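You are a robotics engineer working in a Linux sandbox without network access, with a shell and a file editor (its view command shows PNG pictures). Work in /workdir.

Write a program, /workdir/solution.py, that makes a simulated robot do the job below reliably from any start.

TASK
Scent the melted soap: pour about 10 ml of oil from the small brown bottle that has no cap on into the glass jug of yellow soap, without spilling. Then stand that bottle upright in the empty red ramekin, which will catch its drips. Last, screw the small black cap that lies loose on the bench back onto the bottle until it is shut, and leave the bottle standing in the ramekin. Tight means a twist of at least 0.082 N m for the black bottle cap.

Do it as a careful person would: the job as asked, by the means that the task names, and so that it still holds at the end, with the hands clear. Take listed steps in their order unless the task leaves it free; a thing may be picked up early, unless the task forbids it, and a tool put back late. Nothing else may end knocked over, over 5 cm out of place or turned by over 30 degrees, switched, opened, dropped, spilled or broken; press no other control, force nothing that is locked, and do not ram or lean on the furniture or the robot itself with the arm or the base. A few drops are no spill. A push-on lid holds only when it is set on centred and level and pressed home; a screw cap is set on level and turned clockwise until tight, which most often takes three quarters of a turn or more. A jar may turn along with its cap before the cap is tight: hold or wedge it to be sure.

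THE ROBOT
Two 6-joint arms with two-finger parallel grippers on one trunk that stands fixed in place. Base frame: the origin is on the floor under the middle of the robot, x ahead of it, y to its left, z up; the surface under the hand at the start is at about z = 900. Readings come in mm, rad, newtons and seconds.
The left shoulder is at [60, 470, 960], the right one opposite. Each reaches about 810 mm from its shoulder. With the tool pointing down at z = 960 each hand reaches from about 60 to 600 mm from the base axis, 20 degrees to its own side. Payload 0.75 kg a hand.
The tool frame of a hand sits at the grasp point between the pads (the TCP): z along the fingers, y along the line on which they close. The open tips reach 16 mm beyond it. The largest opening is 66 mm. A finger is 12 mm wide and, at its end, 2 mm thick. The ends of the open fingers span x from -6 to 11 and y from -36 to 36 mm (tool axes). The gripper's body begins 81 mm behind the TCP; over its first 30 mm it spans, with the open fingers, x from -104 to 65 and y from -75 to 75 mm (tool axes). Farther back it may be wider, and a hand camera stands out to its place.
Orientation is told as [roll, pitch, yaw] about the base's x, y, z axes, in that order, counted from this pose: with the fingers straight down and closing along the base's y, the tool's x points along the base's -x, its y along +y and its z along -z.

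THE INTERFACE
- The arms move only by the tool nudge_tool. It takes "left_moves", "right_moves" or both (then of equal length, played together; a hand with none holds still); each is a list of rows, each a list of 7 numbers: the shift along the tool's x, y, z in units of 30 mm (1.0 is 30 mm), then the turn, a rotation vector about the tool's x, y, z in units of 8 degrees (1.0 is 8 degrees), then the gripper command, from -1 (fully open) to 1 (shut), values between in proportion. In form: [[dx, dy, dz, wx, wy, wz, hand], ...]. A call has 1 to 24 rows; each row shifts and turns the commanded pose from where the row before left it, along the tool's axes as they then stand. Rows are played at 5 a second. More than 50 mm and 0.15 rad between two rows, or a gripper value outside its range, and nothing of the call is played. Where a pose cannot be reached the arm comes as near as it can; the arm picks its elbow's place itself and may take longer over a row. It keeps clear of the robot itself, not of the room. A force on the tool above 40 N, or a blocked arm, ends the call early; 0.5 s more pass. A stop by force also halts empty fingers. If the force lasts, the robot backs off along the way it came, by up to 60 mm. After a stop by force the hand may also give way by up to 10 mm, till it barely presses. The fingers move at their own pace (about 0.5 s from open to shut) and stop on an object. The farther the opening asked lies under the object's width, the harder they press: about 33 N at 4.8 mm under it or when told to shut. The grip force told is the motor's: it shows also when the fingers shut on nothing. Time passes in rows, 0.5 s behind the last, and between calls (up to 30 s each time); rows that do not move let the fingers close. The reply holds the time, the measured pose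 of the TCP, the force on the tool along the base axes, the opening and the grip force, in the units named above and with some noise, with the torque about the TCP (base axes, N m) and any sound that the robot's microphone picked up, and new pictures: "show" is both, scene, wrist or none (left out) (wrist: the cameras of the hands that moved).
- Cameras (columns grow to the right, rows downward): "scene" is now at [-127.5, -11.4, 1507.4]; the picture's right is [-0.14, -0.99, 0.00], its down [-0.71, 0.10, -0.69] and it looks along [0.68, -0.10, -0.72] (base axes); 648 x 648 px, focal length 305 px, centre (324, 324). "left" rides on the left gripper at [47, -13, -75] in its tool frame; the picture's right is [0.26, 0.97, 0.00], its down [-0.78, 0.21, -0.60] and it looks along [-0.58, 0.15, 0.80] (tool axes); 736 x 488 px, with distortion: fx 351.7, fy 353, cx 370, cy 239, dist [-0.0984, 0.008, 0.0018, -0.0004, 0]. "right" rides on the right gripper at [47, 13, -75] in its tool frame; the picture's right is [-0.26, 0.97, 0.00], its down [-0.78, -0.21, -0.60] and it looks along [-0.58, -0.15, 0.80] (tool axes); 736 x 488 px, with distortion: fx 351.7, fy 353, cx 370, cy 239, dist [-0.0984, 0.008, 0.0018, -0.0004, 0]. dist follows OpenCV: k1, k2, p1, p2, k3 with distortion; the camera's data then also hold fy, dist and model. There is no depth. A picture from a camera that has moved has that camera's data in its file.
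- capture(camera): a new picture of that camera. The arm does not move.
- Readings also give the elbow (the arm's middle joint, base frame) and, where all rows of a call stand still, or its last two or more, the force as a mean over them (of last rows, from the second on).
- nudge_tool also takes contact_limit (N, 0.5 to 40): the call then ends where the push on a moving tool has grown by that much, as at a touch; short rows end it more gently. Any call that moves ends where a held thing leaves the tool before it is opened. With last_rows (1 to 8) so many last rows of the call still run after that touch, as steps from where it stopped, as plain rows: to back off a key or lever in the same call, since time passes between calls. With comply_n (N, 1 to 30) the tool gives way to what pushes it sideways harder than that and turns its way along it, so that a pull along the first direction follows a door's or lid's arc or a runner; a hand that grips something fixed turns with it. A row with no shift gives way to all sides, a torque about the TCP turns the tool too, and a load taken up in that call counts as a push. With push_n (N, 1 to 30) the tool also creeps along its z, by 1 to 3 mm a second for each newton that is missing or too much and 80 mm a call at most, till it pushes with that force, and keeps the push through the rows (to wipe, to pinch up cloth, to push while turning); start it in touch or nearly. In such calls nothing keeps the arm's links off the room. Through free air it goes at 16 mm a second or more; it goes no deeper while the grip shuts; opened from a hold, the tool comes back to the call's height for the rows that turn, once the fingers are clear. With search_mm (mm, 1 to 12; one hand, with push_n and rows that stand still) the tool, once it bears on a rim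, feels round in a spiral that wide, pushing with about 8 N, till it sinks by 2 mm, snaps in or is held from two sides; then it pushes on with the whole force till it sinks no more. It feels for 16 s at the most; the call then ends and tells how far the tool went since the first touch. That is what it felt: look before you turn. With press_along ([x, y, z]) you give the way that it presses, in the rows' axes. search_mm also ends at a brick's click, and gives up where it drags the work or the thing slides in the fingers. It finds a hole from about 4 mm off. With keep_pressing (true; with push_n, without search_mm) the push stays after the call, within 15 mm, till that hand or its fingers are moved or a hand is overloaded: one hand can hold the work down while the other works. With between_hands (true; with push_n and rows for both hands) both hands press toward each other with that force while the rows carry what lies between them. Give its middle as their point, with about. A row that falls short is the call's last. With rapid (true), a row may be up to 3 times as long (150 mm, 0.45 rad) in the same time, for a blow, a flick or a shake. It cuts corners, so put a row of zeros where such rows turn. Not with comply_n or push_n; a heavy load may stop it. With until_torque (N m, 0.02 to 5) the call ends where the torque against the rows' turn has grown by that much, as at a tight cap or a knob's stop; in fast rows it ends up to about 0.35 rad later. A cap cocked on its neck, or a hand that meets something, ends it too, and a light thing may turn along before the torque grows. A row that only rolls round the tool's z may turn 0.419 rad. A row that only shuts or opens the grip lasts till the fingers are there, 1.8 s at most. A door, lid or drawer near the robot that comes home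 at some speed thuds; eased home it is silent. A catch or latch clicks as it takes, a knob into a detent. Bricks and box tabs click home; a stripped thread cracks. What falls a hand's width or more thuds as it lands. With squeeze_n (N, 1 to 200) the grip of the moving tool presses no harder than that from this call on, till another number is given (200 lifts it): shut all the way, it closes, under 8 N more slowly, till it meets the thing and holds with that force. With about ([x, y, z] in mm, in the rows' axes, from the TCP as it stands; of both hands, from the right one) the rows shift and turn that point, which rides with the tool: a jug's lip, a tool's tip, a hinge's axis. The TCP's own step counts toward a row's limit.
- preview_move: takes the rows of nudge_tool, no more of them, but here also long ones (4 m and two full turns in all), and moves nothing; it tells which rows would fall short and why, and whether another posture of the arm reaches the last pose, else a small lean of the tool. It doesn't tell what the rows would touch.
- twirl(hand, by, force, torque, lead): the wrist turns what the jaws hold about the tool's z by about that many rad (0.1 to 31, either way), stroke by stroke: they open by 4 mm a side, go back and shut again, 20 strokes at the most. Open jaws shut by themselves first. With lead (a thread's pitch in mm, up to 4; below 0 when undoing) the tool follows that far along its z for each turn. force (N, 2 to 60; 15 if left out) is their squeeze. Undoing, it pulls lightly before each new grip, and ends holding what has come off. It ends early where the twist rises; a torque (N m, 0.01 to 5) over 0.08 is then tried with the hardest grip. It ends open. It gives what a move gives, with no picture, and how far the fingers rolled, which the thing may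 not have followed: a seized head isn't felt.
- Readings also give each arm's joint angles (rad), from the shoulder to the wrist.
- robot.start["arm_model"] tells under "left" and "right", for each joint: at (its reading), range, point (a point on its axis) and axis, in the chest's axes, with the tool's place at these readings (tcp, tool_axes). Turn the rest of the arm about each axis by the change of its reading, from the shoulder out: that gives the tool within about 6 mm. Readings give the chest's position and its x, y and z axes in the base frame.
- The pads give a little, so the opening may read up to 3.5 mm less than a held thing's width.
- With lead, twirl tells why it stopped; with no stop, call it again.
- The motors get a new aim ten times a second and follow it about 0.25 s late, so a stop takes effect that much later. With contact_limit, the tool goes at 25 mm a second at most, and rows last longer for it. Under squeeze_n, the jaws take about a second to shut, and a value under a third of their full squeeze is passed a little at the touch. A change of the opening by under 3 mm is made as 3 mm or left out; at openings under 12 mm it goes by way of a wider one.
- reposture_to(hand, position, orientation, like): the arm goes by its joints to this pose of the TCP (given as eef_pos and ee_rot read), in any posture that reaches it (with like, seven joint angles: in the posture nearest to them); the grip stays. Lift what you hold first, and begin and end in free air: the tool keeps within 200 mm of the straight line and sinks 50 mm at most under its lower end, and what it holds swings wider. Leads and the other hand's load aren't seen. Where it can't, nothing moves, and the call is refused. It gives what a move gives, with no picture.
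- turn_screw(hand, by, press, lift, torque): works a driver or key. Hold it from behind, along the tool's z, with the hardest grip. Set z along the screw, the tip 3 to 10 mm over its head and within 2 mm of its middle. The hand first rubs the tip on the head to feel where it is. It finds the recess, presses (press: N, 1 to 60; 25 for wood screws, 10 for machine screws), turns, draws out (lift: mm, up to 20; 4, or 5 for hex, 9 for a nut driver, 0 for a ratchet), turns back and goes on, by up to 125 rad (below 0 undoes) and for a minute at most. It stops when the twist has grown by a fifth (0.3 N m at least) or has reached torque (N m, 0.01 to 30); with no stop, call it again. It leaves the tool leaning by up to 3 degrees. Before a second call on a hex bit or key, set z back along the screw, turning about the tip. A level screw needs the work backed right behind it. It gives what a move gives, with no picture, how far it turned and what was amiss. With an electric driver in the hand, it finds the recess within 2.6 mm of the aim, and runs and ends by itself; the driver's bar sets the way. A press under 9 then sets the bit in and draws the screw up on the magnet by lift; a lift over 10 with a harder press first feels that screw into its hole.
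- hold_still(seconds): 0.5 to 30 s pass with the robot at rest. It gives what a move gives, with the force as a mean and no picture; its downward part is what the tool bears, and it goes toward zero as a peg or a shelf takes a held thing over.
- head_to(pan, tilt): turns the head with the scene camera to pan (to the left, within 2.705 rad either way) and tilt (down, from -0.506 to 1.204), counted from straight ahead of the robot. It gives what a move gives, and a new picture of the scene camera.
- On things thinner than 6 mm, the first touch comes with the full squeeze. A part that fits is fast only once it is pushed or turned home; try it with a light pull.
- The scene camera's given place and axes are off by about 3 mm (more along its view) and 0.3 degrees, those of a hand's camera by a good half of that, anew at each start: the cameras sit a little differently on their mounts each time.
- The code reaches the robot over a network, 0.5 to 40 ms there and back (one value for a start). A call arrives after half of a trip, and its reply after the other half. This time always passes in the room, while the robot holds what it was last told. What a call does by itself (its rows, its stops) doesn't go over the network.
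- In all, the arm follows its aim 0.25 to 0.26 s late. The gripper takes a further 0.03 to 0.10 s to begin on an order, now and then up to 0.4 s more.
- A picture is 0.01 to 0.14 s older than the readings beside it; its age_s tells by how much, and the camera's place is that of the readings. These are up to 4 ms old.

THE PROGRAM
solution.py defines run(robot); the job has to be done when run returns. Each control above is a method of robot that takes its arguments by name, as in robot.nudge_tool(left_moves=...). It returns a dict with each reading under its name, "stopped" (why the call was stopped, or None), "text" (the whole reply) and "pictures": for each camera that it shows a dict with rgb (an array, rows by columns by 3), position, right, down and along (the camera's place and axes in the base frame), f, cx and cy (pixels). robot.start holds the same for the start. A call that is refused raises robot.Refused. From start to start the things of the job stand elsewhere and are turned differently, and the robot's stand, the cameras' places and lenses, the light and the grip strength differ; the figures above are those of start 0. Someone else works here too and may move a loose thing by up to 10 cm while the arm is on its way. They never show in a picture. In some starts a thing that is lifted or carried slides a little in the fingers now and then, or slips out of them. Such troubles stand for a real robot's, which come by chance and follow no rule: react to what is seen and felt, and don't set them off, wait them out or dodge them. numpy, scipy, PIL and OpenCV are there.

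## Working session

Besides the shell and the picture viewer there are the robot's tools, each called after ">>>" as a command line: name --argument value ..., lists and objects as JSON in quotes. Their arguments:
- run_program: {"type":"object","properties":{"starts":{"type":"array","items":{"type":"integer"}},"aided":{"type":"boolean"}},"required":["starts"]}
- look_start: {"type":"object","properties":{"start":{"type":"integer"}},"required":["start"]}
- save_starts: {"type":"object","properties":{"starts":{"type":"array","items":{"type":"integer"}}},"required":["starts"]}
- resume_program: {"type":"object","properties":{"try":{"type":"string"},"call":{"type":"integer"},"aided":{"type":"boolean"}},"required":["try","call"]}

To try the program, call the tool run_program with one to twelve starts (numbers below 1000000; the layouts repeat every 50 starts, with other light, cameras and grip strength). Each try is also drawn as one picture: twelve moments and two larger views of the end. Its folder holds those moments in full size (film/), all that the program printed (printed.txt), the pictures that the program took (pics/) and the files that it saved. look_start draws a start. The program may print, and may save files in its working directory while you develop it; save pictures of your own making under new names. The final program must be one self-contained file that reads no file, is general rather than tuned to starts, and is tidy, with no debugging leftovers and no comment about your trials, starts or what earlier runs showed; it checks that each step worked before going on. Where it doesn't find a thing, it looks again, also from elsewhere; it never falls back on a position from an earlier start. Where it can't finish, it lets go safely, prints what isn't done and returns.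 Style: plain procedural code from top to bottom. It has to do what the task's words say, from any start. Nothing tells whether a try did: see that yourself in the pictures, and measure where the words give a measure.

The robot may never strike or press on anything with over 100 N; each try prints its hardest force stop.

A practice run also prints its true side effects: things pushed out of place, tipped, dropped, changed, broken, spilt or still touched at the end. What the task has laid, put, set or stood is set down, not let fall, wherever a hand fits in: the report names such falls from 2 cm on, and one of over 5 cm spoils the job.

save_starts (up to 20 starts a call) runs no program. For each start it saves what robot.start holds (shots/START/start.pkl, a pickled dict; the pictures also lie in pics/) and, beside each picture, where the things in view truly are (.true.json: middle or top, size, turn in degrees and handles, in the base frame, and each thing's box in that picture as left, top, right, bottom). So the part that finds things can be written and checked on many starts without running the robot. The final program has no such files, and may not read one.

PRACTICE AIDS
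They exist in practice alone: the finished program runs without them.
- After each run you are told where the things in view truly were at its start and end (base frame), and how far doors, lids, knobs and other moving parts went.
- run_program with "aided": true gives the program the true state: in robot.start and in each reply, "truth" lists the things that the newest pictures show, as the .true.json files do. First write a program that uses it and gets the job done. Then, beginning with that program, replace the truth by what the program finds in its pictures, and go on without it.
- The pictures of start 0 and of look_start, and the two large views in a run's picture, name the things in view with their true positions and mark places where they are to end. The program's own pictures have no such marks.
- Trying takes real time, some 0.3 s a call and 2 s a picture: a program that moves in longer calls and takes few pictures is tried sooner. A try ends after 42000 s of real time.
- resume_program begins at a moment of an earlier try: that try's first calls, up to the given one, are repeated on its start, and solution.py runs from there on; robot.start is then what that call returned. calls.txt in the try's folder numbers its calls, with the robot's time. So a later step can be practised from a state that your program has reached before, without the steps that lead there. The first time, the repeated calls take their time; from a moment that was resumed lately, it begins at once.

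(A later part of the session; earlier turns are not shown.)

>>> run_program --starts '[0,11,47,43]' --aided true

```text
start 0: the program ran to its end; ended at 167 s after 113 calls; force stops 0; side effects: lemongrass oil tipped; ramekin was pushed out of place; something was spilt; picture: runs/029_start0/film.png
truly, at the start (base frame, mm): lemongrass oil bottle middle [419.0, -6.0, 939.0], turned 117.0 degrees; glass measuring jug middle [653.0, -74.0, 954.0], turned 109.0 degrees; ramekin middle [402.0, 101.0, 923.0], turned -22.0 degrees; microwave time dial middle [613.0, 615.0, 1046.0], turned to 0.0 degrees (shut 0.0, open 330.0); kitchen scale tare button middle [538.0, 320.0, 919.0], slid to -0.0 (shut 0.0, open 2.0); soap mould middle [605.0, -458.0, 914.0], turned -87.0 degrees; microwave start button middle [623.0, 594.0, 946.0], slid to -0.0 (shut 0.0, open 2.0); soap mould middle [599.0, -333.0, 914.0], turned -87.0 degrees; kitchen scale middle [621.0, 379.0, 909.0], turned -87.0 degrees; microwave stop button middle [621.0, 638.0, 946.0], slid to -0.0 (shut 0.0, open 2.0); black bottle cap middle [537.0, -190.0, 908.0], turned -87.0 degrees
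truly, at the end (base frame, mm): lemongrass oil bottle middle [364.0, -90.0, 939.0], turned 111.0 degrees; glass measuring jug middle [653.0, -74.0, 954.0], turned 109.0 degrees; ramekin middle [358.0, -84.0, 923.0], turned -51.0 degrees; black bottle cap middle [466.0, -257.0, 908.0], turned -90.0 degrees; stirring spoon middle [682.0, -54.0, 965.0], turned 171.0 degrees; soap mould middle [605.0, -458.0, 914.0], turned -87.0 degrees; soap mould middle [599.0, -333.0, 914.0], turned -87.0 degrees; small dish middle [736.0, 112.0, 916.0], turned -87.0 degrees
truly, parts that move: microwave time dial turns from 0 (shut) to 330 (open) degrees: 0 at the start, 0 to 0 on the way, 0 at the end; kitchen scale tare button slides from 0 (shut) to 2 (open) mm: -0 at the start, -0 to -0 on the way, -0 at the end; microwave start button slides from 0 (shut) to 2 (open) mm: -0 at the start, -0 to -0 on the way, -0 at the end; microwave stop button slides from 0 (shut) to 2 (open) mm: -0 at the start, -0 to -0 on the way, -0 at the end; spray button slides from 0 (shut) to 6 (open) mm: -0 at the start, -0 to -0 on the way, -0 at the end
   !miss cap_bottle the bottle is not seen standing in the ramekin
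   !miss cap_bottle the bottle is not seen standing in the ramekin
   !miss cap_bottle the bottle was lost from sight
   !miss cap_bottle the bottle is not seen standing in the ramekin
GIVEUP the bottle is not seen standing in the ramekin

start 11: the program ran to its end; ended at 267 s after 231 calls; force stops 0; side effects: none; picture: runs/029_start11/film.png
truly, at the start (base frame, mm): lemongrass oil bottle middle [477.0, -271.0, 939.0], turned -158.0 degrees; glass measuring jug middle [730.0, -302.0, 954.0], turned 112.0 degrees; ramekin middle [431.0, -142.0, 923.0], turned 162.0 degrees; microwave time dial middle [656.0, 384.0, 1046.0], turned to 0.0 degrees (shut 0.0, open 330.0); microwave door middle [659.0, 615.0, 1041.0], turned to 0.0 degrees (shut 0.0, open 100.0); microwave stop button middle [663.0, 407.0, 946.0], slid to -0.0 (shut 0.0, open 2.0); microwave start button middle [667.0, 363.0, 946.0], slid to -0.0 (shut 0.0, open 2.0)
truly, at the end (base frame, mm): lemongrass oil bottle middle [416.0, -145.0, 947.0], turned -129.0 degrees; glass measuring jug middle [730.0, -302.0, 954.0], turned 112.0 degrees; ramekin middle [429.0, -141.0, 923.0], turned 164.0 degrees; black bottle cap middle [416.0, -145.0, 982.0], turned 130.0 degrees; microwave time dial middle [656.0, 384.0, 1046.0], turned to 0.0 degrees (shut 0.0, open 330.0); microwave door middle [659.0, 615.0, 1041.0], turned to 0.0 degrees (shut 0.0, open 100.0); microwave stop button middle [663.0, 407.0, 946.0], slid to -0.0 (shut 0.0, open 2.0); microwave start button middle [667.0, 363.0, 946.0], slid to -0.0 (shut 0.0, open 2.0)
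truly, parts that move: microwave time dial turns from 0 (shut) to 330 (open) degrees: 0 at the start, 0 to 0 on the way, 0 at the end; microwave door turns from 0 (shut) to 100 (open) degrees: 0 at the start, 0 to 0 on the way, 0 at the end; microwave stop button slides from 0 (shut) to 2 (open) mm: -0 at the start, -0 to -0 on the way, -0 at the end; microwave start button slides from 0 (shut) to 2 (open) mm: -0 at the start, -0 to -0 on the way, -0 at the end; spray button slides from 0 (shut) to 6 (open) mm: -0 at the start, -0 to -0 on the way, -0 at the end
   !miss stand_bottle the ramekin is not where it was seen
   !miss stand_bottle the ramekin is not where it was seen
   firm 456.0 0.232 0.079
   firm 471.0 0.364 0.08
   closed [  3.4  -2.3 -10.3] true [ -1.    2.  -12.3] t3/3 dyaw-101

start 47: the program ran to its end; ended at 72 s after 58 calls; force stops 0; side effects: lemongrass oil is still touched; picture: runs/029_start47/film.png
truly, at the start (base frame, mm): lemongrass oil bottle middle [463.0, 123.0, 939.0], turned 134.0 degrees; glass measuring jug middle [658.0, 142.0, 954.0], turned 103.0 degrees; ramekin middle [407.0, 286.0, 923.0], turned 141.0 degrees; soap mould middle [570.0, -235.0, 914.0], turned -93.0 degrees; black bottle cap middle [531.0, 38.0, 908.0], turned -93.0 degrees; label card middle [525.0, -763.0, 911.0], turned -90.0 degrees
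truly, at the end (base frame, mm): lemongrass oil bottle middle [385.0, 355.0, 1029.0], turned 156.0 degrees; glass measuring jug middle [658.0, 142.0, 954.0], turned 103.0 degrees; ramekin middle [407.0, 286.0, 923.0], turned 141.0 degrees; kitchen scale tare button middle [585.0, 546.0, 919.0], slid to -0.0 (shut 0.0, open 2.0); stirring spoon middle [690.0, 159.0, 965.0], turned 165.0 degrees; black bottle cap middle [531.0, 38.0, 908.0], turned -93.0 degrees; teaspoon middle [704.0, 434.0, 907.0], turned 2.0 degrees; small dish middle [760.0, 319.0, 916.0], turned -93.0 degrees; kitchen scale middle [674.0, 596.0, 909.0], turned -93.0 degrees; soap mould middle [570.0, -235.0, 914.0], turned -93.0 degrees; label card middle [525.0, -763.0, 911.0], turned -90.0 degrees
truly, parts that move: spray button slides from 0 (shut) to 6 (open) mm: -0 at the start, -0 to -0 on the way, -0 at the end; kitchen scale tare button slides from 0 (shut) to 2 (open) mm: -0 at the start, -0 to -0 on the way, -0 at the end
   !miss take_bottle the bottle was lost from sight
   !miss stand_bottle the ramekin is not where it was seen
   !miss stand_bottle the ramekin is not where it was seen
   !miss stand_bottle the ramekin is not where it was seen
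   !miss stand_bottle the ramekin is not where it was seen
GIVEUP the ramekin is not where it was seen

start 43: the program ran to its end; ended at 61 s after 43 calls; force stops 0; side effects: lemongrass oil is still touched; picture: runs/029_start43/film.png
truly, at the start (base frame, mm): lemongrass oil bottle middle [365.0, -149.0, 939.0], turned 128.0 degrees; glass measuring jug middle [667.0, -273.0, 954.0], turned 101.0 degrees; ramekin middle [606.0, -67.0, 923.0], turned 67.0 degrees; black bottle cap middle [537.0, -373.0, 908.0], turned -95.0 degrees; microwave time dial middle [724.0, 415.0, 1046.0], turned to 0.0 degrees (shut 0.0, open 330.0)
truly, at the end (base frame, mm): lemongrass oil bottle middle [603.0, -138.0, 1033.0], turned 111.0 degrees; glass measuring jug middle [667.0, -273.0, 954.0], turned 101.0 degrees; ramekin middle [606.0, -67.0, 923.0], turned 67.0 degrees; stirring spoon middle [699.0, -258.0, 965.0], turned 163.0 degrees; small dish middle [776.0, -101.0, 916.0], turned -95.0 degrees; teaspoon middle [724.0, 16.0, 907.0], turned 0.0 degrees; black bottle cap middle [537.0, -373.0, 908.0], turned -95.0 degrees; kitchen scale tare button middle [609.0, 133.0, 919.0], slid to -0.0 (shut 0.0, open 2.0); kitchen scale middle [699.0, 180.0, 909.0], turned -95.0 degrees; melting jug middle [934.0, 2.0, 972.0], turned -65.0 degrees; lid middle [1018.0, -122.0, 992.0], turned -85.0 degrees; soap mould middle [678.0, -532.0, 914.0], turned -95.0 degrees; honey jar middle [1018.0, -122.0, 948.0], turned -85.0 degrees; sweet orange oil bottle middle [978.0, -330.0, 939.0], turned -89.0 degrees; alcohol spray bottle middle [842.0, -497.0, 961.0], turned -95.0 degrees; microwave time dial middle [724.0, 415.0, 1046.0], turned to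 0.0 degrees (shut 0.0, open 330.0)
truly, parts that move: microwave time dial turns from 0 (shut) to 330 (open) degrees: 0 at the start, 0 to 0 on the way, 0 at the end; kitchen scale tare button slides from 0 (shut) to 2 (open) mm: -0 at the start, -0 to -0 on the way, -0 at the end
   !miss stand_bottle the ramekin is not where it was seen
   !miss stand_bottle the ramekin is not where it was seen
   !miss stand_bottle the ramekin is not where it was seen
   !miss stand_bottle the ramekin is not where it was seen
GIVEUP the ramekin is not where it was seen
```

```bash
cd /workdir && ls && cat mk.sh && wc -l src/*.py && cat src/a_see.py
```

```text
__pycache__
boost.py
crops.py
dev
jf.py
jf2.py
kin.py
lag.py
lay.py
lg.py
m.png
m1.png
m2.png
mk.sh
mont.py
o.sh
off.py
pics
prof.py
reach.py
rect.py
runs
shots
solution.py
spill.sh
src
start0
t1.py
t2.py
t3.py
t4.py
tab.py
tscene.py
v.py
zoom.py
#!/bin/bash
# mk.sh [probe [run call]]: development build
cd /workdir; cat src/a_see.py src/b_move.py src/c_job.py ${1:+src/$1.py} src/z_dbg.py > solution.py
if [ -n "$2" ]; then python - $2 $3 <<'P'
import pickle,sys,glob
L=pickle.load(open(glob.glob(f'runs/{sys.argv[1]}*')[0]+'/log.pkl','rb'))
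open('solution.py','a').write('SAVED='+repr(L[int(sys.argv[2])]['state'])+'\n')
P
fi
python -m py_compile solution.py; date
  200 src/a_see.py
  302 src/b_move.py
  529 src/c_job.py
  278 src/c_old.py
    2 src/nopour.py
   18 src/p1.py
   13 src/p2.py
   24 src/p3.py
   13 src/p4.py
   14 src/p5.py
    6 src/p6.py
   81 src/z_dbg.py
 1480 total
"""Pour oil into the soap, stand the bottle in the ramekin and screw its cap on.

Lengths are in mm and angles in degrees unless they are joint angles (rad).
"""
import time

import cv2
import numpy as np
from scipy.spatial.transform import Rotation

UP = np.array([0.0, 0.0, 1.0])
BENCH = 900.0


class Miss(Exception):
    """A step has not worked this time; the text says why."""


class GiveUp(Exception):
    """The job cannot be carried on; the text says why."""


def unit(v):
    return v / np.linalg.norm(v, axis=-1, keepdims=True)


def apart(a, b):
    """Distance in the plane of the bench."""
    return float(np.hypot(a[0] - b[0], a[1] - b[1]))


def flat(v):
    return np.array([v[0], v[1], 0.0])


# ---------------------------------------------------------------- seeing
# Every thing of the job is round. It is found by laying its outline on the picture.

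def round_thing(profile, spans, rims, step, colour, contrast, floor=-9.0):
    """profile: (height, radius); spans: heights whose sides show well;
    rims: (height, radius, 1 top, -1 bottom or 0 a whole ring, 1 outer arc or -1 the arc across an opening);
    colour: weights of red, green and blue that make the thing stand out by about contrast;
    floor: whatever has less of that colour counts as the same background."""
    heights, radii = np.array(profile, float).T
    h = np.concatenate([np.linspace(a, b, int((b - a) / step) + 2) for a, b in spans])
    slope = (np.interp(h + 0.3, heights, radii) - np.interp(h - 0.3, heights, radii)) / 0.6
    return dict(side=np.c_[h, np.interp(h, heights, radii), slope], rims=rims, step=step,
                profile=profile, middle=(h.min() + h.max()) / 2,
                colour=np.array(colour, np.float32), contrast=contrast, floor=floor)


DARK = (-1 / 3, -1 / 3, -1 / 3)
BOTTLE_PROFILE = [(0, 14.5), (2, 16.3), (49, 16.3), (52.3, 15.4), (62.5, 7.8), (78.6, 7.65)]
NECK_SPANS = [(54, 60.5), (66.5, 68.5), (76.5, 77.3)]
MOUTH = (78.5, 7.3, 1, 1)
BOTTLE = round_thing(BOTTLE_PROFILE, [(4, 48)] + NECK_SPANS, [(1, 15, -1, 1), MOUTH], 1.5, DARK, 0.3)
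BOTTLE_TOP = round_thing(BOTTLE_PROFILE, [(44, 48)] + NECK_SPANS, [MOUTH], 0.6, DARK, 0.25)
BOTTLE_FROM_ABOVE = round_thing(BOTTLE_PROFILE, [(51.5, 52)], [(51.5, 15.5, 0, 1)], 1.0, (1.1, -1.6, 0.35), 0.06)
CAP = round_thing([(0, 11), (16, 11)], [(1.5, 14)], [(0, 11, -1, 1), (15.8, 10.6, 1, 1)], 1.0, DARK, 0.4)
CAP_OPENING = round_thing([(0, 8.5), (1, 8.5)], [(0, 0.1)], [(0, 8.5, 0, 1)], 0.6, DARK, 0.12, -0.24)
RAMEKIN = round_thing([(0, 39), (36, 43), (37, 44.6), (46, 44.6)], [(4, 34), (38, 43)],
                      [(1, 39, -1, 1), (46, 42.5, 1, -1)], 2.5, (1, -1, 0), 0.15)
RAMEKIN_FROM_ABOVE = dict(RAMEKIN, rims=RAMEKIN["rims"] + [(45.5, 44.4, 1, 1)], step=2.0)
JUG = round_thing([(0, 58), (109, 75)], [(30, 104)], [(26, 62, -1, 1), (107, 75, 1, 1)], 4.0,
                  (-0.42, -0.42, 1.08), 0.08)


def project(camera, points):
    """Pixels of points given in the base frame."""
    axes = np.array([camera["right"], camera["down"], camera["along"]], float)
    q = (np.asarray(points, float) - camera["position"]) @ axes.T
    depth = np.maximum(q[..., 2], 1.0)
    x, y = np.clip(q[..., 0] / depth, -1.7, 1.7), np.clip(q[..., 1] / depth, -1.7, 1.7)
    if "dist" in camera:
        k1, k2, p1, p2, k3 = camera["dist"]
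        s = x * x + y * y
        gain = 1 + s * (k1 + s * (k2 + s * k3))
        x, y = (x * gain + 2 * p1 * x * y + p2 * (s + 2 * x * x),
                y * gain + 2 * p2 * x * y + p1 * (s + 2 * y * y))
    return np.stack([camera["f"] * x + camera["cx"], camera.get("fy", camera["f"]) * y + camera["cy"]], -1) - 0.5


def sample(camera, image, points):
    """Values of a one-channel image where the points show; NaN outside it."""
    pixels = project(camera, points).astype(np.float32)
    row = pixels.reshape(-1, 2)
    grid = np.r_[row, np.zeros((-len(row) % 512, 2), np.float32)].reshape(-1, 512, 2)
    values = cv2.remap(image, grid, None, cv2.INTER_LINEAR, borderValue=np.nan)
    return values.ravel()[:len(row)].reshape(pixels.shape[:-1])


def tint(camera, thing):
    """How much of the thing's colour each pixel has, whatever the light; NaN where the view is blocked."""
    rgb = cv2.GaussianBlur(camera["rgb"].astype(np.float32), (0, 0), 0.7)
    light = np.float32(np.percentile(rgb[::4, ::4].mean(-1), 80))
    image = np.maximum(rgb @ thing["colour"] / light, thing["floor"])
    if "blocked" in camera:
        image[camera["blocked"] > 0] = np.nan
    return image


def block(camera, points):
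    """Marks the part of the picture that the hull of these points covers as not to be used."""
    mask = camera.setdefault("blocked", np.zeros(camera["rgb"].shape[:2], np.uint8))
    hull = cv2.convexHull(project(camera, points).astype(np.int32))
    cv2.fillConvexPoly(mask, hull, 1)
    cv2.polylines(mask, [hull], True, 1, 5)


def outline(camera, thing, foot, axis):
    """Points of the thing's outline as this camera sees it, with their outward normals."""
    offset = camera["position"] - foot
    eye = offset @ axis
    distance = np.linalg.norm(offset - eye * axis)
    near = (offset - eye * axis) / distance
    across = np.cross(axis, near)
    h, r, slope = thing["side"].T
    cos = (r - slope * (h - eye)) / distance
    h, r, slope, cos = (v[np.abs(cos) < 0.8, None] for v in (h, r, slope, cos))
    points, normals = [], []
    for sign in (-1, 1):
        out = cos * near + sign * np.sqrt(1 - cos * cos) * across
        points.append(foot + h * axis + r * out)
        normals.append(unit(out - slope * axis))
    for h, r, end, arc in thing["rims"]:
        angle = np.arange(0, 2 * np.pi, thing["step"] / r)[:, None]
        shows = (np.cos(angle[:, 0]) - r / distance) * np.sign((h - eye) * end) * arc > 0.25
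        out = (np.cos(angle) * near + np.sin(angle) * across)[shows | (end == 0)]
        rim = foot + h * axis + r * out
        normal = unit(np.cross(np.cross(axis, out), rim - camera["position"]))
        points.append(rim)
        normals.append(normal * np.sign(np.sum(normal * (arc * out + end * axis), 1))[:, None])
    return np.concatenate(points), np.concatenate(normals)


def best_shift(camera, image, thing, foot, axis, shifts, gap):
    """The shifted place at which the outline parts the thing's colour from the rest best."""
    points, normals = outline(camera, thing, foot, axis)
    every = max(1, len(points) // 70)
    points, normals = points[::every] + shifts[:, None], gap * normals[::every]
    step = sample(camera, image, points - normals) - sample(camera, image, points + normals)
    seen = np.maximum(np.isfinite(step).sum(1), 0.6 * len(normals))
    score = np.nansum(np.clip(step / thing["contrast"], -1, 1), 1) / seen
    return foot + shifts[score.argmax()], float(score.max())


def fit_edges(camera, image, thing, foot, axis, free_tilt, free_height=30.0):
    """Draws the outline onto the nearest edges. Gives foot, axis and the share of it that fits."""
    middle = foot + axis * thing["middle"]
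    middle0, axis0 = middle, axis
    prior = 1 / np.array([30, 30, free_height] + [np.radians(free_tilt)] * 3)
    pixel = np.linalg.norm(middle - camera["position"]) / camera["f"]
    for reach in (3, 2, 1.5, 1, 1):
        points, normals = outline(camera, thing, middle - axis * thing["middle"], axis)
        reach = max(reach * thing["step"] ** 0.5, 2.5 * pixel)
        t = np.arange(-reach - 2 * pixel, reach + 2 * pixel, pixel / 2)
        values = sample(camera, image, points[:, None] + t[:, None] * normals[:, None])
        drop, t = values[:, :-6] - values[:, 6:], t[3:-3]
        seen = np.isfinite(drop).all(1)
        drop = np.nan_to_num(drop)
        at, row = np.clip(drop.argmax(1), 1, len(t) - 2), np.arange(len(points))
        before, peak, after = drop[row, at - 1], drop[row, at], drop[row, at + 1]
        edge = t[at] + pixel / 4 * np.clip((before - after) / np.minimum(before - 2 * peak + after, -1e-6), -2, 2)
        found = seen & (peak > thing["contrast"] / 3)
        design = np.c_[normals, np.cross(points - middle, normals)]
        pull = np.r_[middle0 - middle, np.cross(axis, axis0)]
        change = np.zeros(6)
        for scale in (reach / 2, reach / 4, pixel):
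            weight = found / (1 + ((edge - design @ change) / max(scale, pixel)) ** 2) / (3 * pixel)
            change = np.linalg.lstsq(np.r_[design * weight[:, None], np.diag(prior)],
                                     np.r_[edge * weight, pull * prior], rcond=None)[0]
        middle, axis = middle + change[:3], unit(axis + np.cross(change[3:], axis))
    fits = found & (np.abs(edge - design @ change) < max(0.4 * thing["step"], 0.5, 1.2 * pixel))
    return middle - axis * thing["middle"], axis, fits.sum() / max(seen.sum(), 0.5 * len(points))


def find_near(camera, thing, foot, axis=UP, side=10.0, depth=10.0, free_tilt=4.0):
    """The thing within side of the line of sight to where it is expected, and depth along it."""
    image = tint(camera, thing)
    sight = unit(foot + axis * thing["middle"] - camera["position"])
    right = unit(np.cross(sight, camera["down"]))
    step = max(2.0, thing["step"])
    sideways = np.linspace(-side, side, 2 * int(side / step) + 1)
    grid = np.meshgrid(sideways, sideways, np.linspace(-depth, depth, 2 * int(depth / 8) + 1))
    shifts = np.stack(grid, -1).reshape(-1, 3) @ np.array([right, np.cross(sight, right), sight])
    foot, score = best_shift(camera, image, thing, foot, axis, shifts, 0.75 * step)
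    foot, axis, share = fit_edges(camera, image, thing, foot, axis, free_tilt)
    return dict(foot=foot, axis=axis, score=score, share=share)


def find_on_bench(camera, thing, middle=(550.0, -60.0), half=(270.0, 480.0)):
    """The place on this part of the bench that looks most like the thing, as score and foot."""
    image = tint(camera, thing)
    tile = np.arange(-28.0, 29.0, 4.0)
    shifts = np.stack(np.meshgrid(tile, tile, [0.0]), -1).reshape(-1, 3)
    gap = 1.2 * (np.linalg.norm(camera["position"] - [500, 0, BENCH]) / camera["f"])
    xs, ys = (middle[k] + np.arange(-half[k], half[k] + 1, 60.0) for k in (0, 1))
    foot, score = max((best_shift(camera, image, thing, np.array([x, y, BENCH]), UP, shifts, gap)
                       for x in xs for y in ys), key=lambda place: place[1])
    return score, fit_edges(camera, image, thing, foot, UP, 0.01, 0.01)[0]
```

```bash
cd /workdir && cat src/b_move.py
```

```text
# ---------------------------------------------------------------- moving
# A pose is [x, y, z, tilt, roll, lean]. The tool always faces away from its own shoulder, which
# keeps the wrist from flipping: tilt raises the fingers from straight down toward level, lean
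# swings them to the left and roll turns the tool about them.

SHOULDER = {"left": np.array([60.0, 470.0, 960.0]), "right": np.array([60.0, -470.0, 960.0])}
UPPER_ARM, FOREARM, HAND = 306.0, 300.0, 200.0
STRETCH = 590.0
FINGERS_DOWN = np.diag([-1.0, 1.0, -1.0])
WIDEST = 66.0

state = {}
arms = {}


def outward(hand, point):
    return unit(flat(point[:3] - SHOULDER[hand]))


def bearing(hand, point):
    out = outward(hand, point)
    return np.degrees(np.arctan2(out[1], out[0]))


def tool_axes(hand, pose):
    facing = Rotation.from_euler("ZYX", [bearing(hand, pose), -pose[3], pose[5]], degrees=True)
    return facing.as_matrix() @ FINGERS_DOWN @ Rotation.from_euler("z", pose[4], degrees=True).as_matrix()


def reading(hand, name):
    return state["readings"][hand + "_" + name]


def tool_frame(hand):
    axes = Rotation.from_euler("xyz", reading(hand, "ee_rot")).as_matrix() @ FINGERS_DOWN
    return np.array(reading(hand, "eef_pos"), float), axes


def measured(hand):
    point, axes = tool_frame(hand)
    local = Rotation.from_euler("z", -bearing(hand, point), degrees=True).as_matrix() @ axes @ FINGERS_DOWN
    tilt, lean, roll = Rotation.from_matrix(local).as_euler("YXZ", degrees=True)
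    return np.r_[point, -tilt, -roll, lean]


def wrist(hand, point, tilt):
    """The wrist's distance out from the shoulder and height above it."""
    tilt = np.radians(tilt)
    return apart(point, SHOULDER[hand]) - HAND * np.sin(tilt), point[2] - SHOULDER[hand][2] + HAND * np.cos(tilt)


def in_reach(hand, point, tilt, stretch=STRETCH):
    return np.hypot(*wrist(hand, point, tilt)) <= stretch


def least_tilt(hand, point, lowest, highest):
    """The steepest tool within these tilts that reaches the point, or None."""
    return next((tilt for tilt in np.arange(lowest, highest + 0.5) if in_reach(hand, point, tilt)), None)


def joints(hand, pose):
    """Waist, shoulder, elbow and wrist angle for a pose."""
    out, up = wrist(hand, pose, pose[3])
    span, line = min(np.hypot(out, up), UPPER_ARM + FOREARM - 1), np.arctan2(out, up)
    upper = line - np.arccos((UPPER_ARM ** 2 + span ** 2 - FOREARM ** 2) / (2 * UPPER_ARM * span))
    fore = line + np.arccos((FOREARM ** 2 + span ** 2 - UPPER_ARM ** 2) / (2 * FOREARM * span))
    return np.array([np.radians(bearing(hand, pose)), upper, fore - upper, np.pi - np.radians(pose[3]) - fore])


def with_joints(hand, pose, angles):
    links = np.cumsum(angles[1:])
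    out, up = np.array([np.sin(links), np.cos(links)]) @ [UPPER_ARM, FOREARM, HAND]
    point = SHOULDER[hand] + [out * np.cos(angles[0]), out * np.sin(angles[0]), up]
    return np.r_[point, 180 - np.degrees(links[2]), pose[4:]]


def joint_lag(hand, pose, way):
    """How far each joint comes to rest short of its command after moving that way (+1 or -1)."""
    load = (apart(pose, SHOULDER[hand]) - 150 * np.sin(np.radians(pose[3])) - 500) / 100
    sag = np.array([0, -19 - 7 * load, 0.5, -4])
    friction = np.array([2.8, 20 + 4 * load, 7, 4])
    return (sag + way * friction) / 1000


def take_readings(reply):
    state.update(readings=reply, scene=reply["pictures"].get("scene"))
    return reply


def resync(hand):
    """Takes the command to be where an unloaded arm would have it."""
    arm, pose = arms[hand], measured(hand)
    arm["bias"] = np.zeros(4)
    arm["sent"] = with_joints(hand, pose, joints(hand, pose) + joint_lag(hand, pose, arm["way"]))


def play(hand, rows):
    """Plays rows on one hand; it is a miss if they are stopped."""
    fell_short = False
    for first in range(0, len(rows), 24):
        reply = take_readings(state["robot"].nudge_tool(**{hand + "_moves": rows[first:first + 24]}))
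        fell_short = fell_short or "out of reach" in reply["text"]
        if reply["stopped"]:
            arms[hand].update(sent=measured(hand), aim=measured(hand), bias=np.zeros(4))
            raise Miss(reply["stopped"])
    if fell_short:
        resync(hand)


def wait(seconds):
    take_readings(state["robot"].hold_still(seconds=seconds))


def rows_through(hand, poses):
    arm, rows = arms[hand], []
    for pose in poses:
        start, change = arm["sent"], pose - arm["sent"]
        count = int(max(np.linalg.norm(change[:3]) / 45, (np.linalg.norm(change[3:])
                        + abs(bearing(hand, pose) - bearing(hand, start))) / 8.4)) + 1
        for k in range(1, count + 1):
            target, axes = start + change * k / count, tool_axes(hand, arm["sent"])
            turn = Rotation.from_matrix(axes.T @ tool_axes(hand, target)).as_rotvec(degrees=True)
            rows.append(np.r_[axes.T @ (target - arm["sent"])[:3] / 30, turn / 8, arm["grip"]].tolist())
            arm["sent"] = target
    return rows


def go(hand, point=None, tilt=None, roll=None, lean=None, step=28.0, turn=6.0, free=True):
    """Moves the TCP along a straight line, leading each joint by its friction.
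    step and turn are per row; free says that the tool ends in free air."""
    arm, start = arms[hand], measured(hand)
    start[4:] = arm["sent"][4:]
    aim = arm["aim"].copy()
    for place, value in ((slice(0, 3), point), (3, tilt), (4, roll), (5, lean)):
        if value is not None:
            aim[place] = value
    change = aim - start
    swing = np.linalg.norm(change[3:]) + abs(bearing(hand, aim) - bearing(hand, start))
    count = int(max(np.linalg.norm(change[:3]) / step, swing / turn)) + 1
    path = [start + change * k / count for k in range(count + 1)]
    angles = [joints(hand, pose) for pose in path]
    poses, anchor, way = [], angles[0], arm["way"]
    for k in range(1, count + 1):
        moves = np.abs(angles[k] - anchor) > 0.0015
        way = np.where(moves, np.sign(angles[k] - anchor), way)
        anchor = np.where(moves, angles[k], anchor)
        for i in (0, 1) if k == 1 and (way != arm["way"]).any() else (k,):
            poses.append(with_joints(hand, path[i], angles[i] + joint_lag(hand, path[i], way) + arm["bias"]))
    arm["aim"], arm["way"] = aim, way
    play(hand, rows_through(hand, poses + poses[-1:]))
    if free:
        pose = measured(hand)
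        lag = joints(hand, arm["sent"]) - joints(hand, pose)
        arm["bias"] = np.clip(lag - joint_lag(hand, pose, way), -0.04, 0.04)


def shift(hand, by, **options):
    return go(hand, measured(hand)[:3] + by, **options)


def settle(hand, within=1.0, tries=3):
    """Repeats the last move's end until the tool is that close to it."""
    for _ in range(tries):
        error = arms[hand]["aim"] - measured(hand)
        if np.linalg.norm(error[:3]) < within and abs(error[3]) < 0.8 * within:
            return
        go(hand)


def send_joints(hand, angles):
    """Commands these joint angles. A joint whose command stays the same is held still by its friction."""
    arm = arms[hand]
    play(hand, rows_through(hand, [with_joints(hand, arm["sent"], angles)] * 2))
    arm["aim"][:4] = measured(hand)[:4]


def trim(hand, by, tries=4):
    """A fine shift across the fingers, made with the waist and the wrist alone."""
    arm, goal = arms[hand], measured(hand)[:3] + by
    for _ in range(tries):
        pose = measured(hand)
        across = tool_axes(hand, np.r_[pose[:4], 0, 0]).T @ (goal - pose[:3])
        miss = np.array([across[1], 0, 0, across[0]])
        miss[np.abs(miss) < 0.3] = 0
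        if not miss.any():
            return
        way = np.where(miss, np.sign(miss), arm["way"])
        slack = 0.55 * (joint_lag(hand, pose, way) - joint_lag(hand, pose, arm["way"]))
        arm["way"] = way
        send_joints(hand, joints(hand, arm["sent"]) + slack + miss / [apart(pose, SHOULDER[hand]), 1, 1, HAND])


def sink(hand, depth):
    """Lowers the tool with the shoulder alone, or presses with about 1 N for each mm that is blocked.
    Gives how far the tool went down."""
    arm, pose = arms[hand], measured(hand)
    arm["way"][1] = np.sign(depth)
    angles = joints(hand, arm["sent"])
    angles[1] = (joints(hand, pose) + joint_lag(hand, pose, arm["way"]) + arm["bias"])[1]
    send_joints(hand, angles + [0, depth / apart(pose, SHOULDER[hand]), 0, 0])
    return pose[2] - measured(hand)[2]


def lower(hand, most):
    """Lowers the tool till it is blocked (True) or has gone down that far (False)."""
    floor = measured(hand)[2] - most
    while measured(hand)[2] > floor:
        if sink(hand, 6) < 1.5 and sink(hand, 10) < 1.5:
            return True
    return False


def relax(hand):
    """Ends every push, so that the tool stays where it is when it lets go."""
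    arm, pose = arms[hand], measured(hand)
    arm["way"] = np.zeros(4)
    send_joints(hand, joints(hand, pose) + joint_lag(hand, pose, arm["way"]) + arm["bias"])


def twist(hand):
    """The torque against a clockwise turn of the fingers, in N m."""
    return -float(tool_frame(hand)[1][:, 2] @ reading(hand, "wrist_torque"))


def roll_to(hand, roll):
    """Turns the tool about its fingers and nothing else."""
    arm = arms[hand]
    arm["aim"][4] = roll
    play(hand, rows_through(hand, [np.r_[arm["sent"][:4], roll, arm["sent"][5]]] * 2))


def set_gap(hand, gap):
    """Opens or shuts the fingers; gives the gap that they come to."""
    arms[hand]["grip"] = 1 - 2 * gap / WIDEST
    play(hand, [[0, 0, 0, 0, 0, 0, arms[hand]["grip"]]] * 3)
    return reading(hand, "finger_gap")


def begin(robot):
    state.clear()
    state.update(robot=robot, places={})
    take_readings(robot.start)
    for hand in SHOULDER:
        arms[hand] = dict(sent=measured(hand), aim=measured(hand), way=np.zeros(4), bias=np.zeros(4),
                          grip=-1.0, holds=None, offset=np.zeros(3), slant=np.zeros(2))


def park(hand, tilt=15):
    """Up and out to the hand's own side, clear of the bench and of the scene camera's view."""
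    pose = measured(hand)
    if pose[2] < 1050:
        back = outward(hand, pose) * (pose[3] > 15)
        for rise, step in ((30 * UP - 20 * back, 10), ((1065 - pose[2]) * UP - 70 * back, 24)):
            above = pose[:3] + rise
            while not in_reach(hand, above, pose[3]):
                above -= 3 * outward(hand, above)
            go(hand, above, step=step)
    rest = np.array([300.0, SHOULDER[hand][1], 1150.0])
    if apart(pose, rest) > 60:
        go(hand, rest, tilt, 0, 0, step=38, turn=7.5)


def hand_picture(hand):
    """A picture of the hand's camera with its own fingers marked as blocked."""
    camera = dict(state["robot"].capture(camera=hand)["pictures"][hand])
    point, axes = tool_frame(hand)
    for sign in (-1, 1):
        tip, root = (np.array([(x, sign * (reading(hand, "finger_gap") / 2 + y), z)
                               for x in (-width, width) for y in thickness])
                     for z, width, thickness in ((16.5, 6.5, (0.5, 3.5)), (-52, 29, (5, 26))))
        block(camera, point + np.concatenate(np.linspace(tip, root, 6)) @ axes.T)
    return camera


def plumb(hand, point):
    """The true vertical as it lies in this hand's readings."""
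    out = outward(hand, point)
    return unit(UP + np.radians(arms[hand]["slant"]) @ np.array([out, np.cross(UP, out)]))


def sight(hand, thing, foot, side, depth=None, axis=None, camera=None, least=0.6, free_tilt=4.0):
    """Looks for the thing near foot with the hand's camera; None if it is not there."""
    axis = plumb(hand, foot) if axis is None else axis
    seen = find_near(camera or hand_picture(hand), thing, foot, axis, side, depth or side, free_tilt)
    return seen if seen["score"] > least and seen["share"] > 0.75 * least else None


def note_slant(hand, seen, trust=0.6):
    """A standing thing shows how the true vertical lies in this hand's readings."""
    out = outward(hand, seen["foot"])
    slant = np.degrees([seen["axis"] @ out, seen["axis"] @ np.cross(UP, out)])
    arms[hand]["slant"] = trust * slant + (1 - trust) * arms[hand]["slant"]


def level(hand, tilt):
    """Tilt, roll and lean that truly give this tilt, with the fingers closing level."""
    forward, sideways = arms[hand]["slant"]
    if tilt < 15:
        return tilt - forward, 0.0, -sideways
    return tilt - forward, -sideways / np.sin(np.radians(tilt)), 0.0
```

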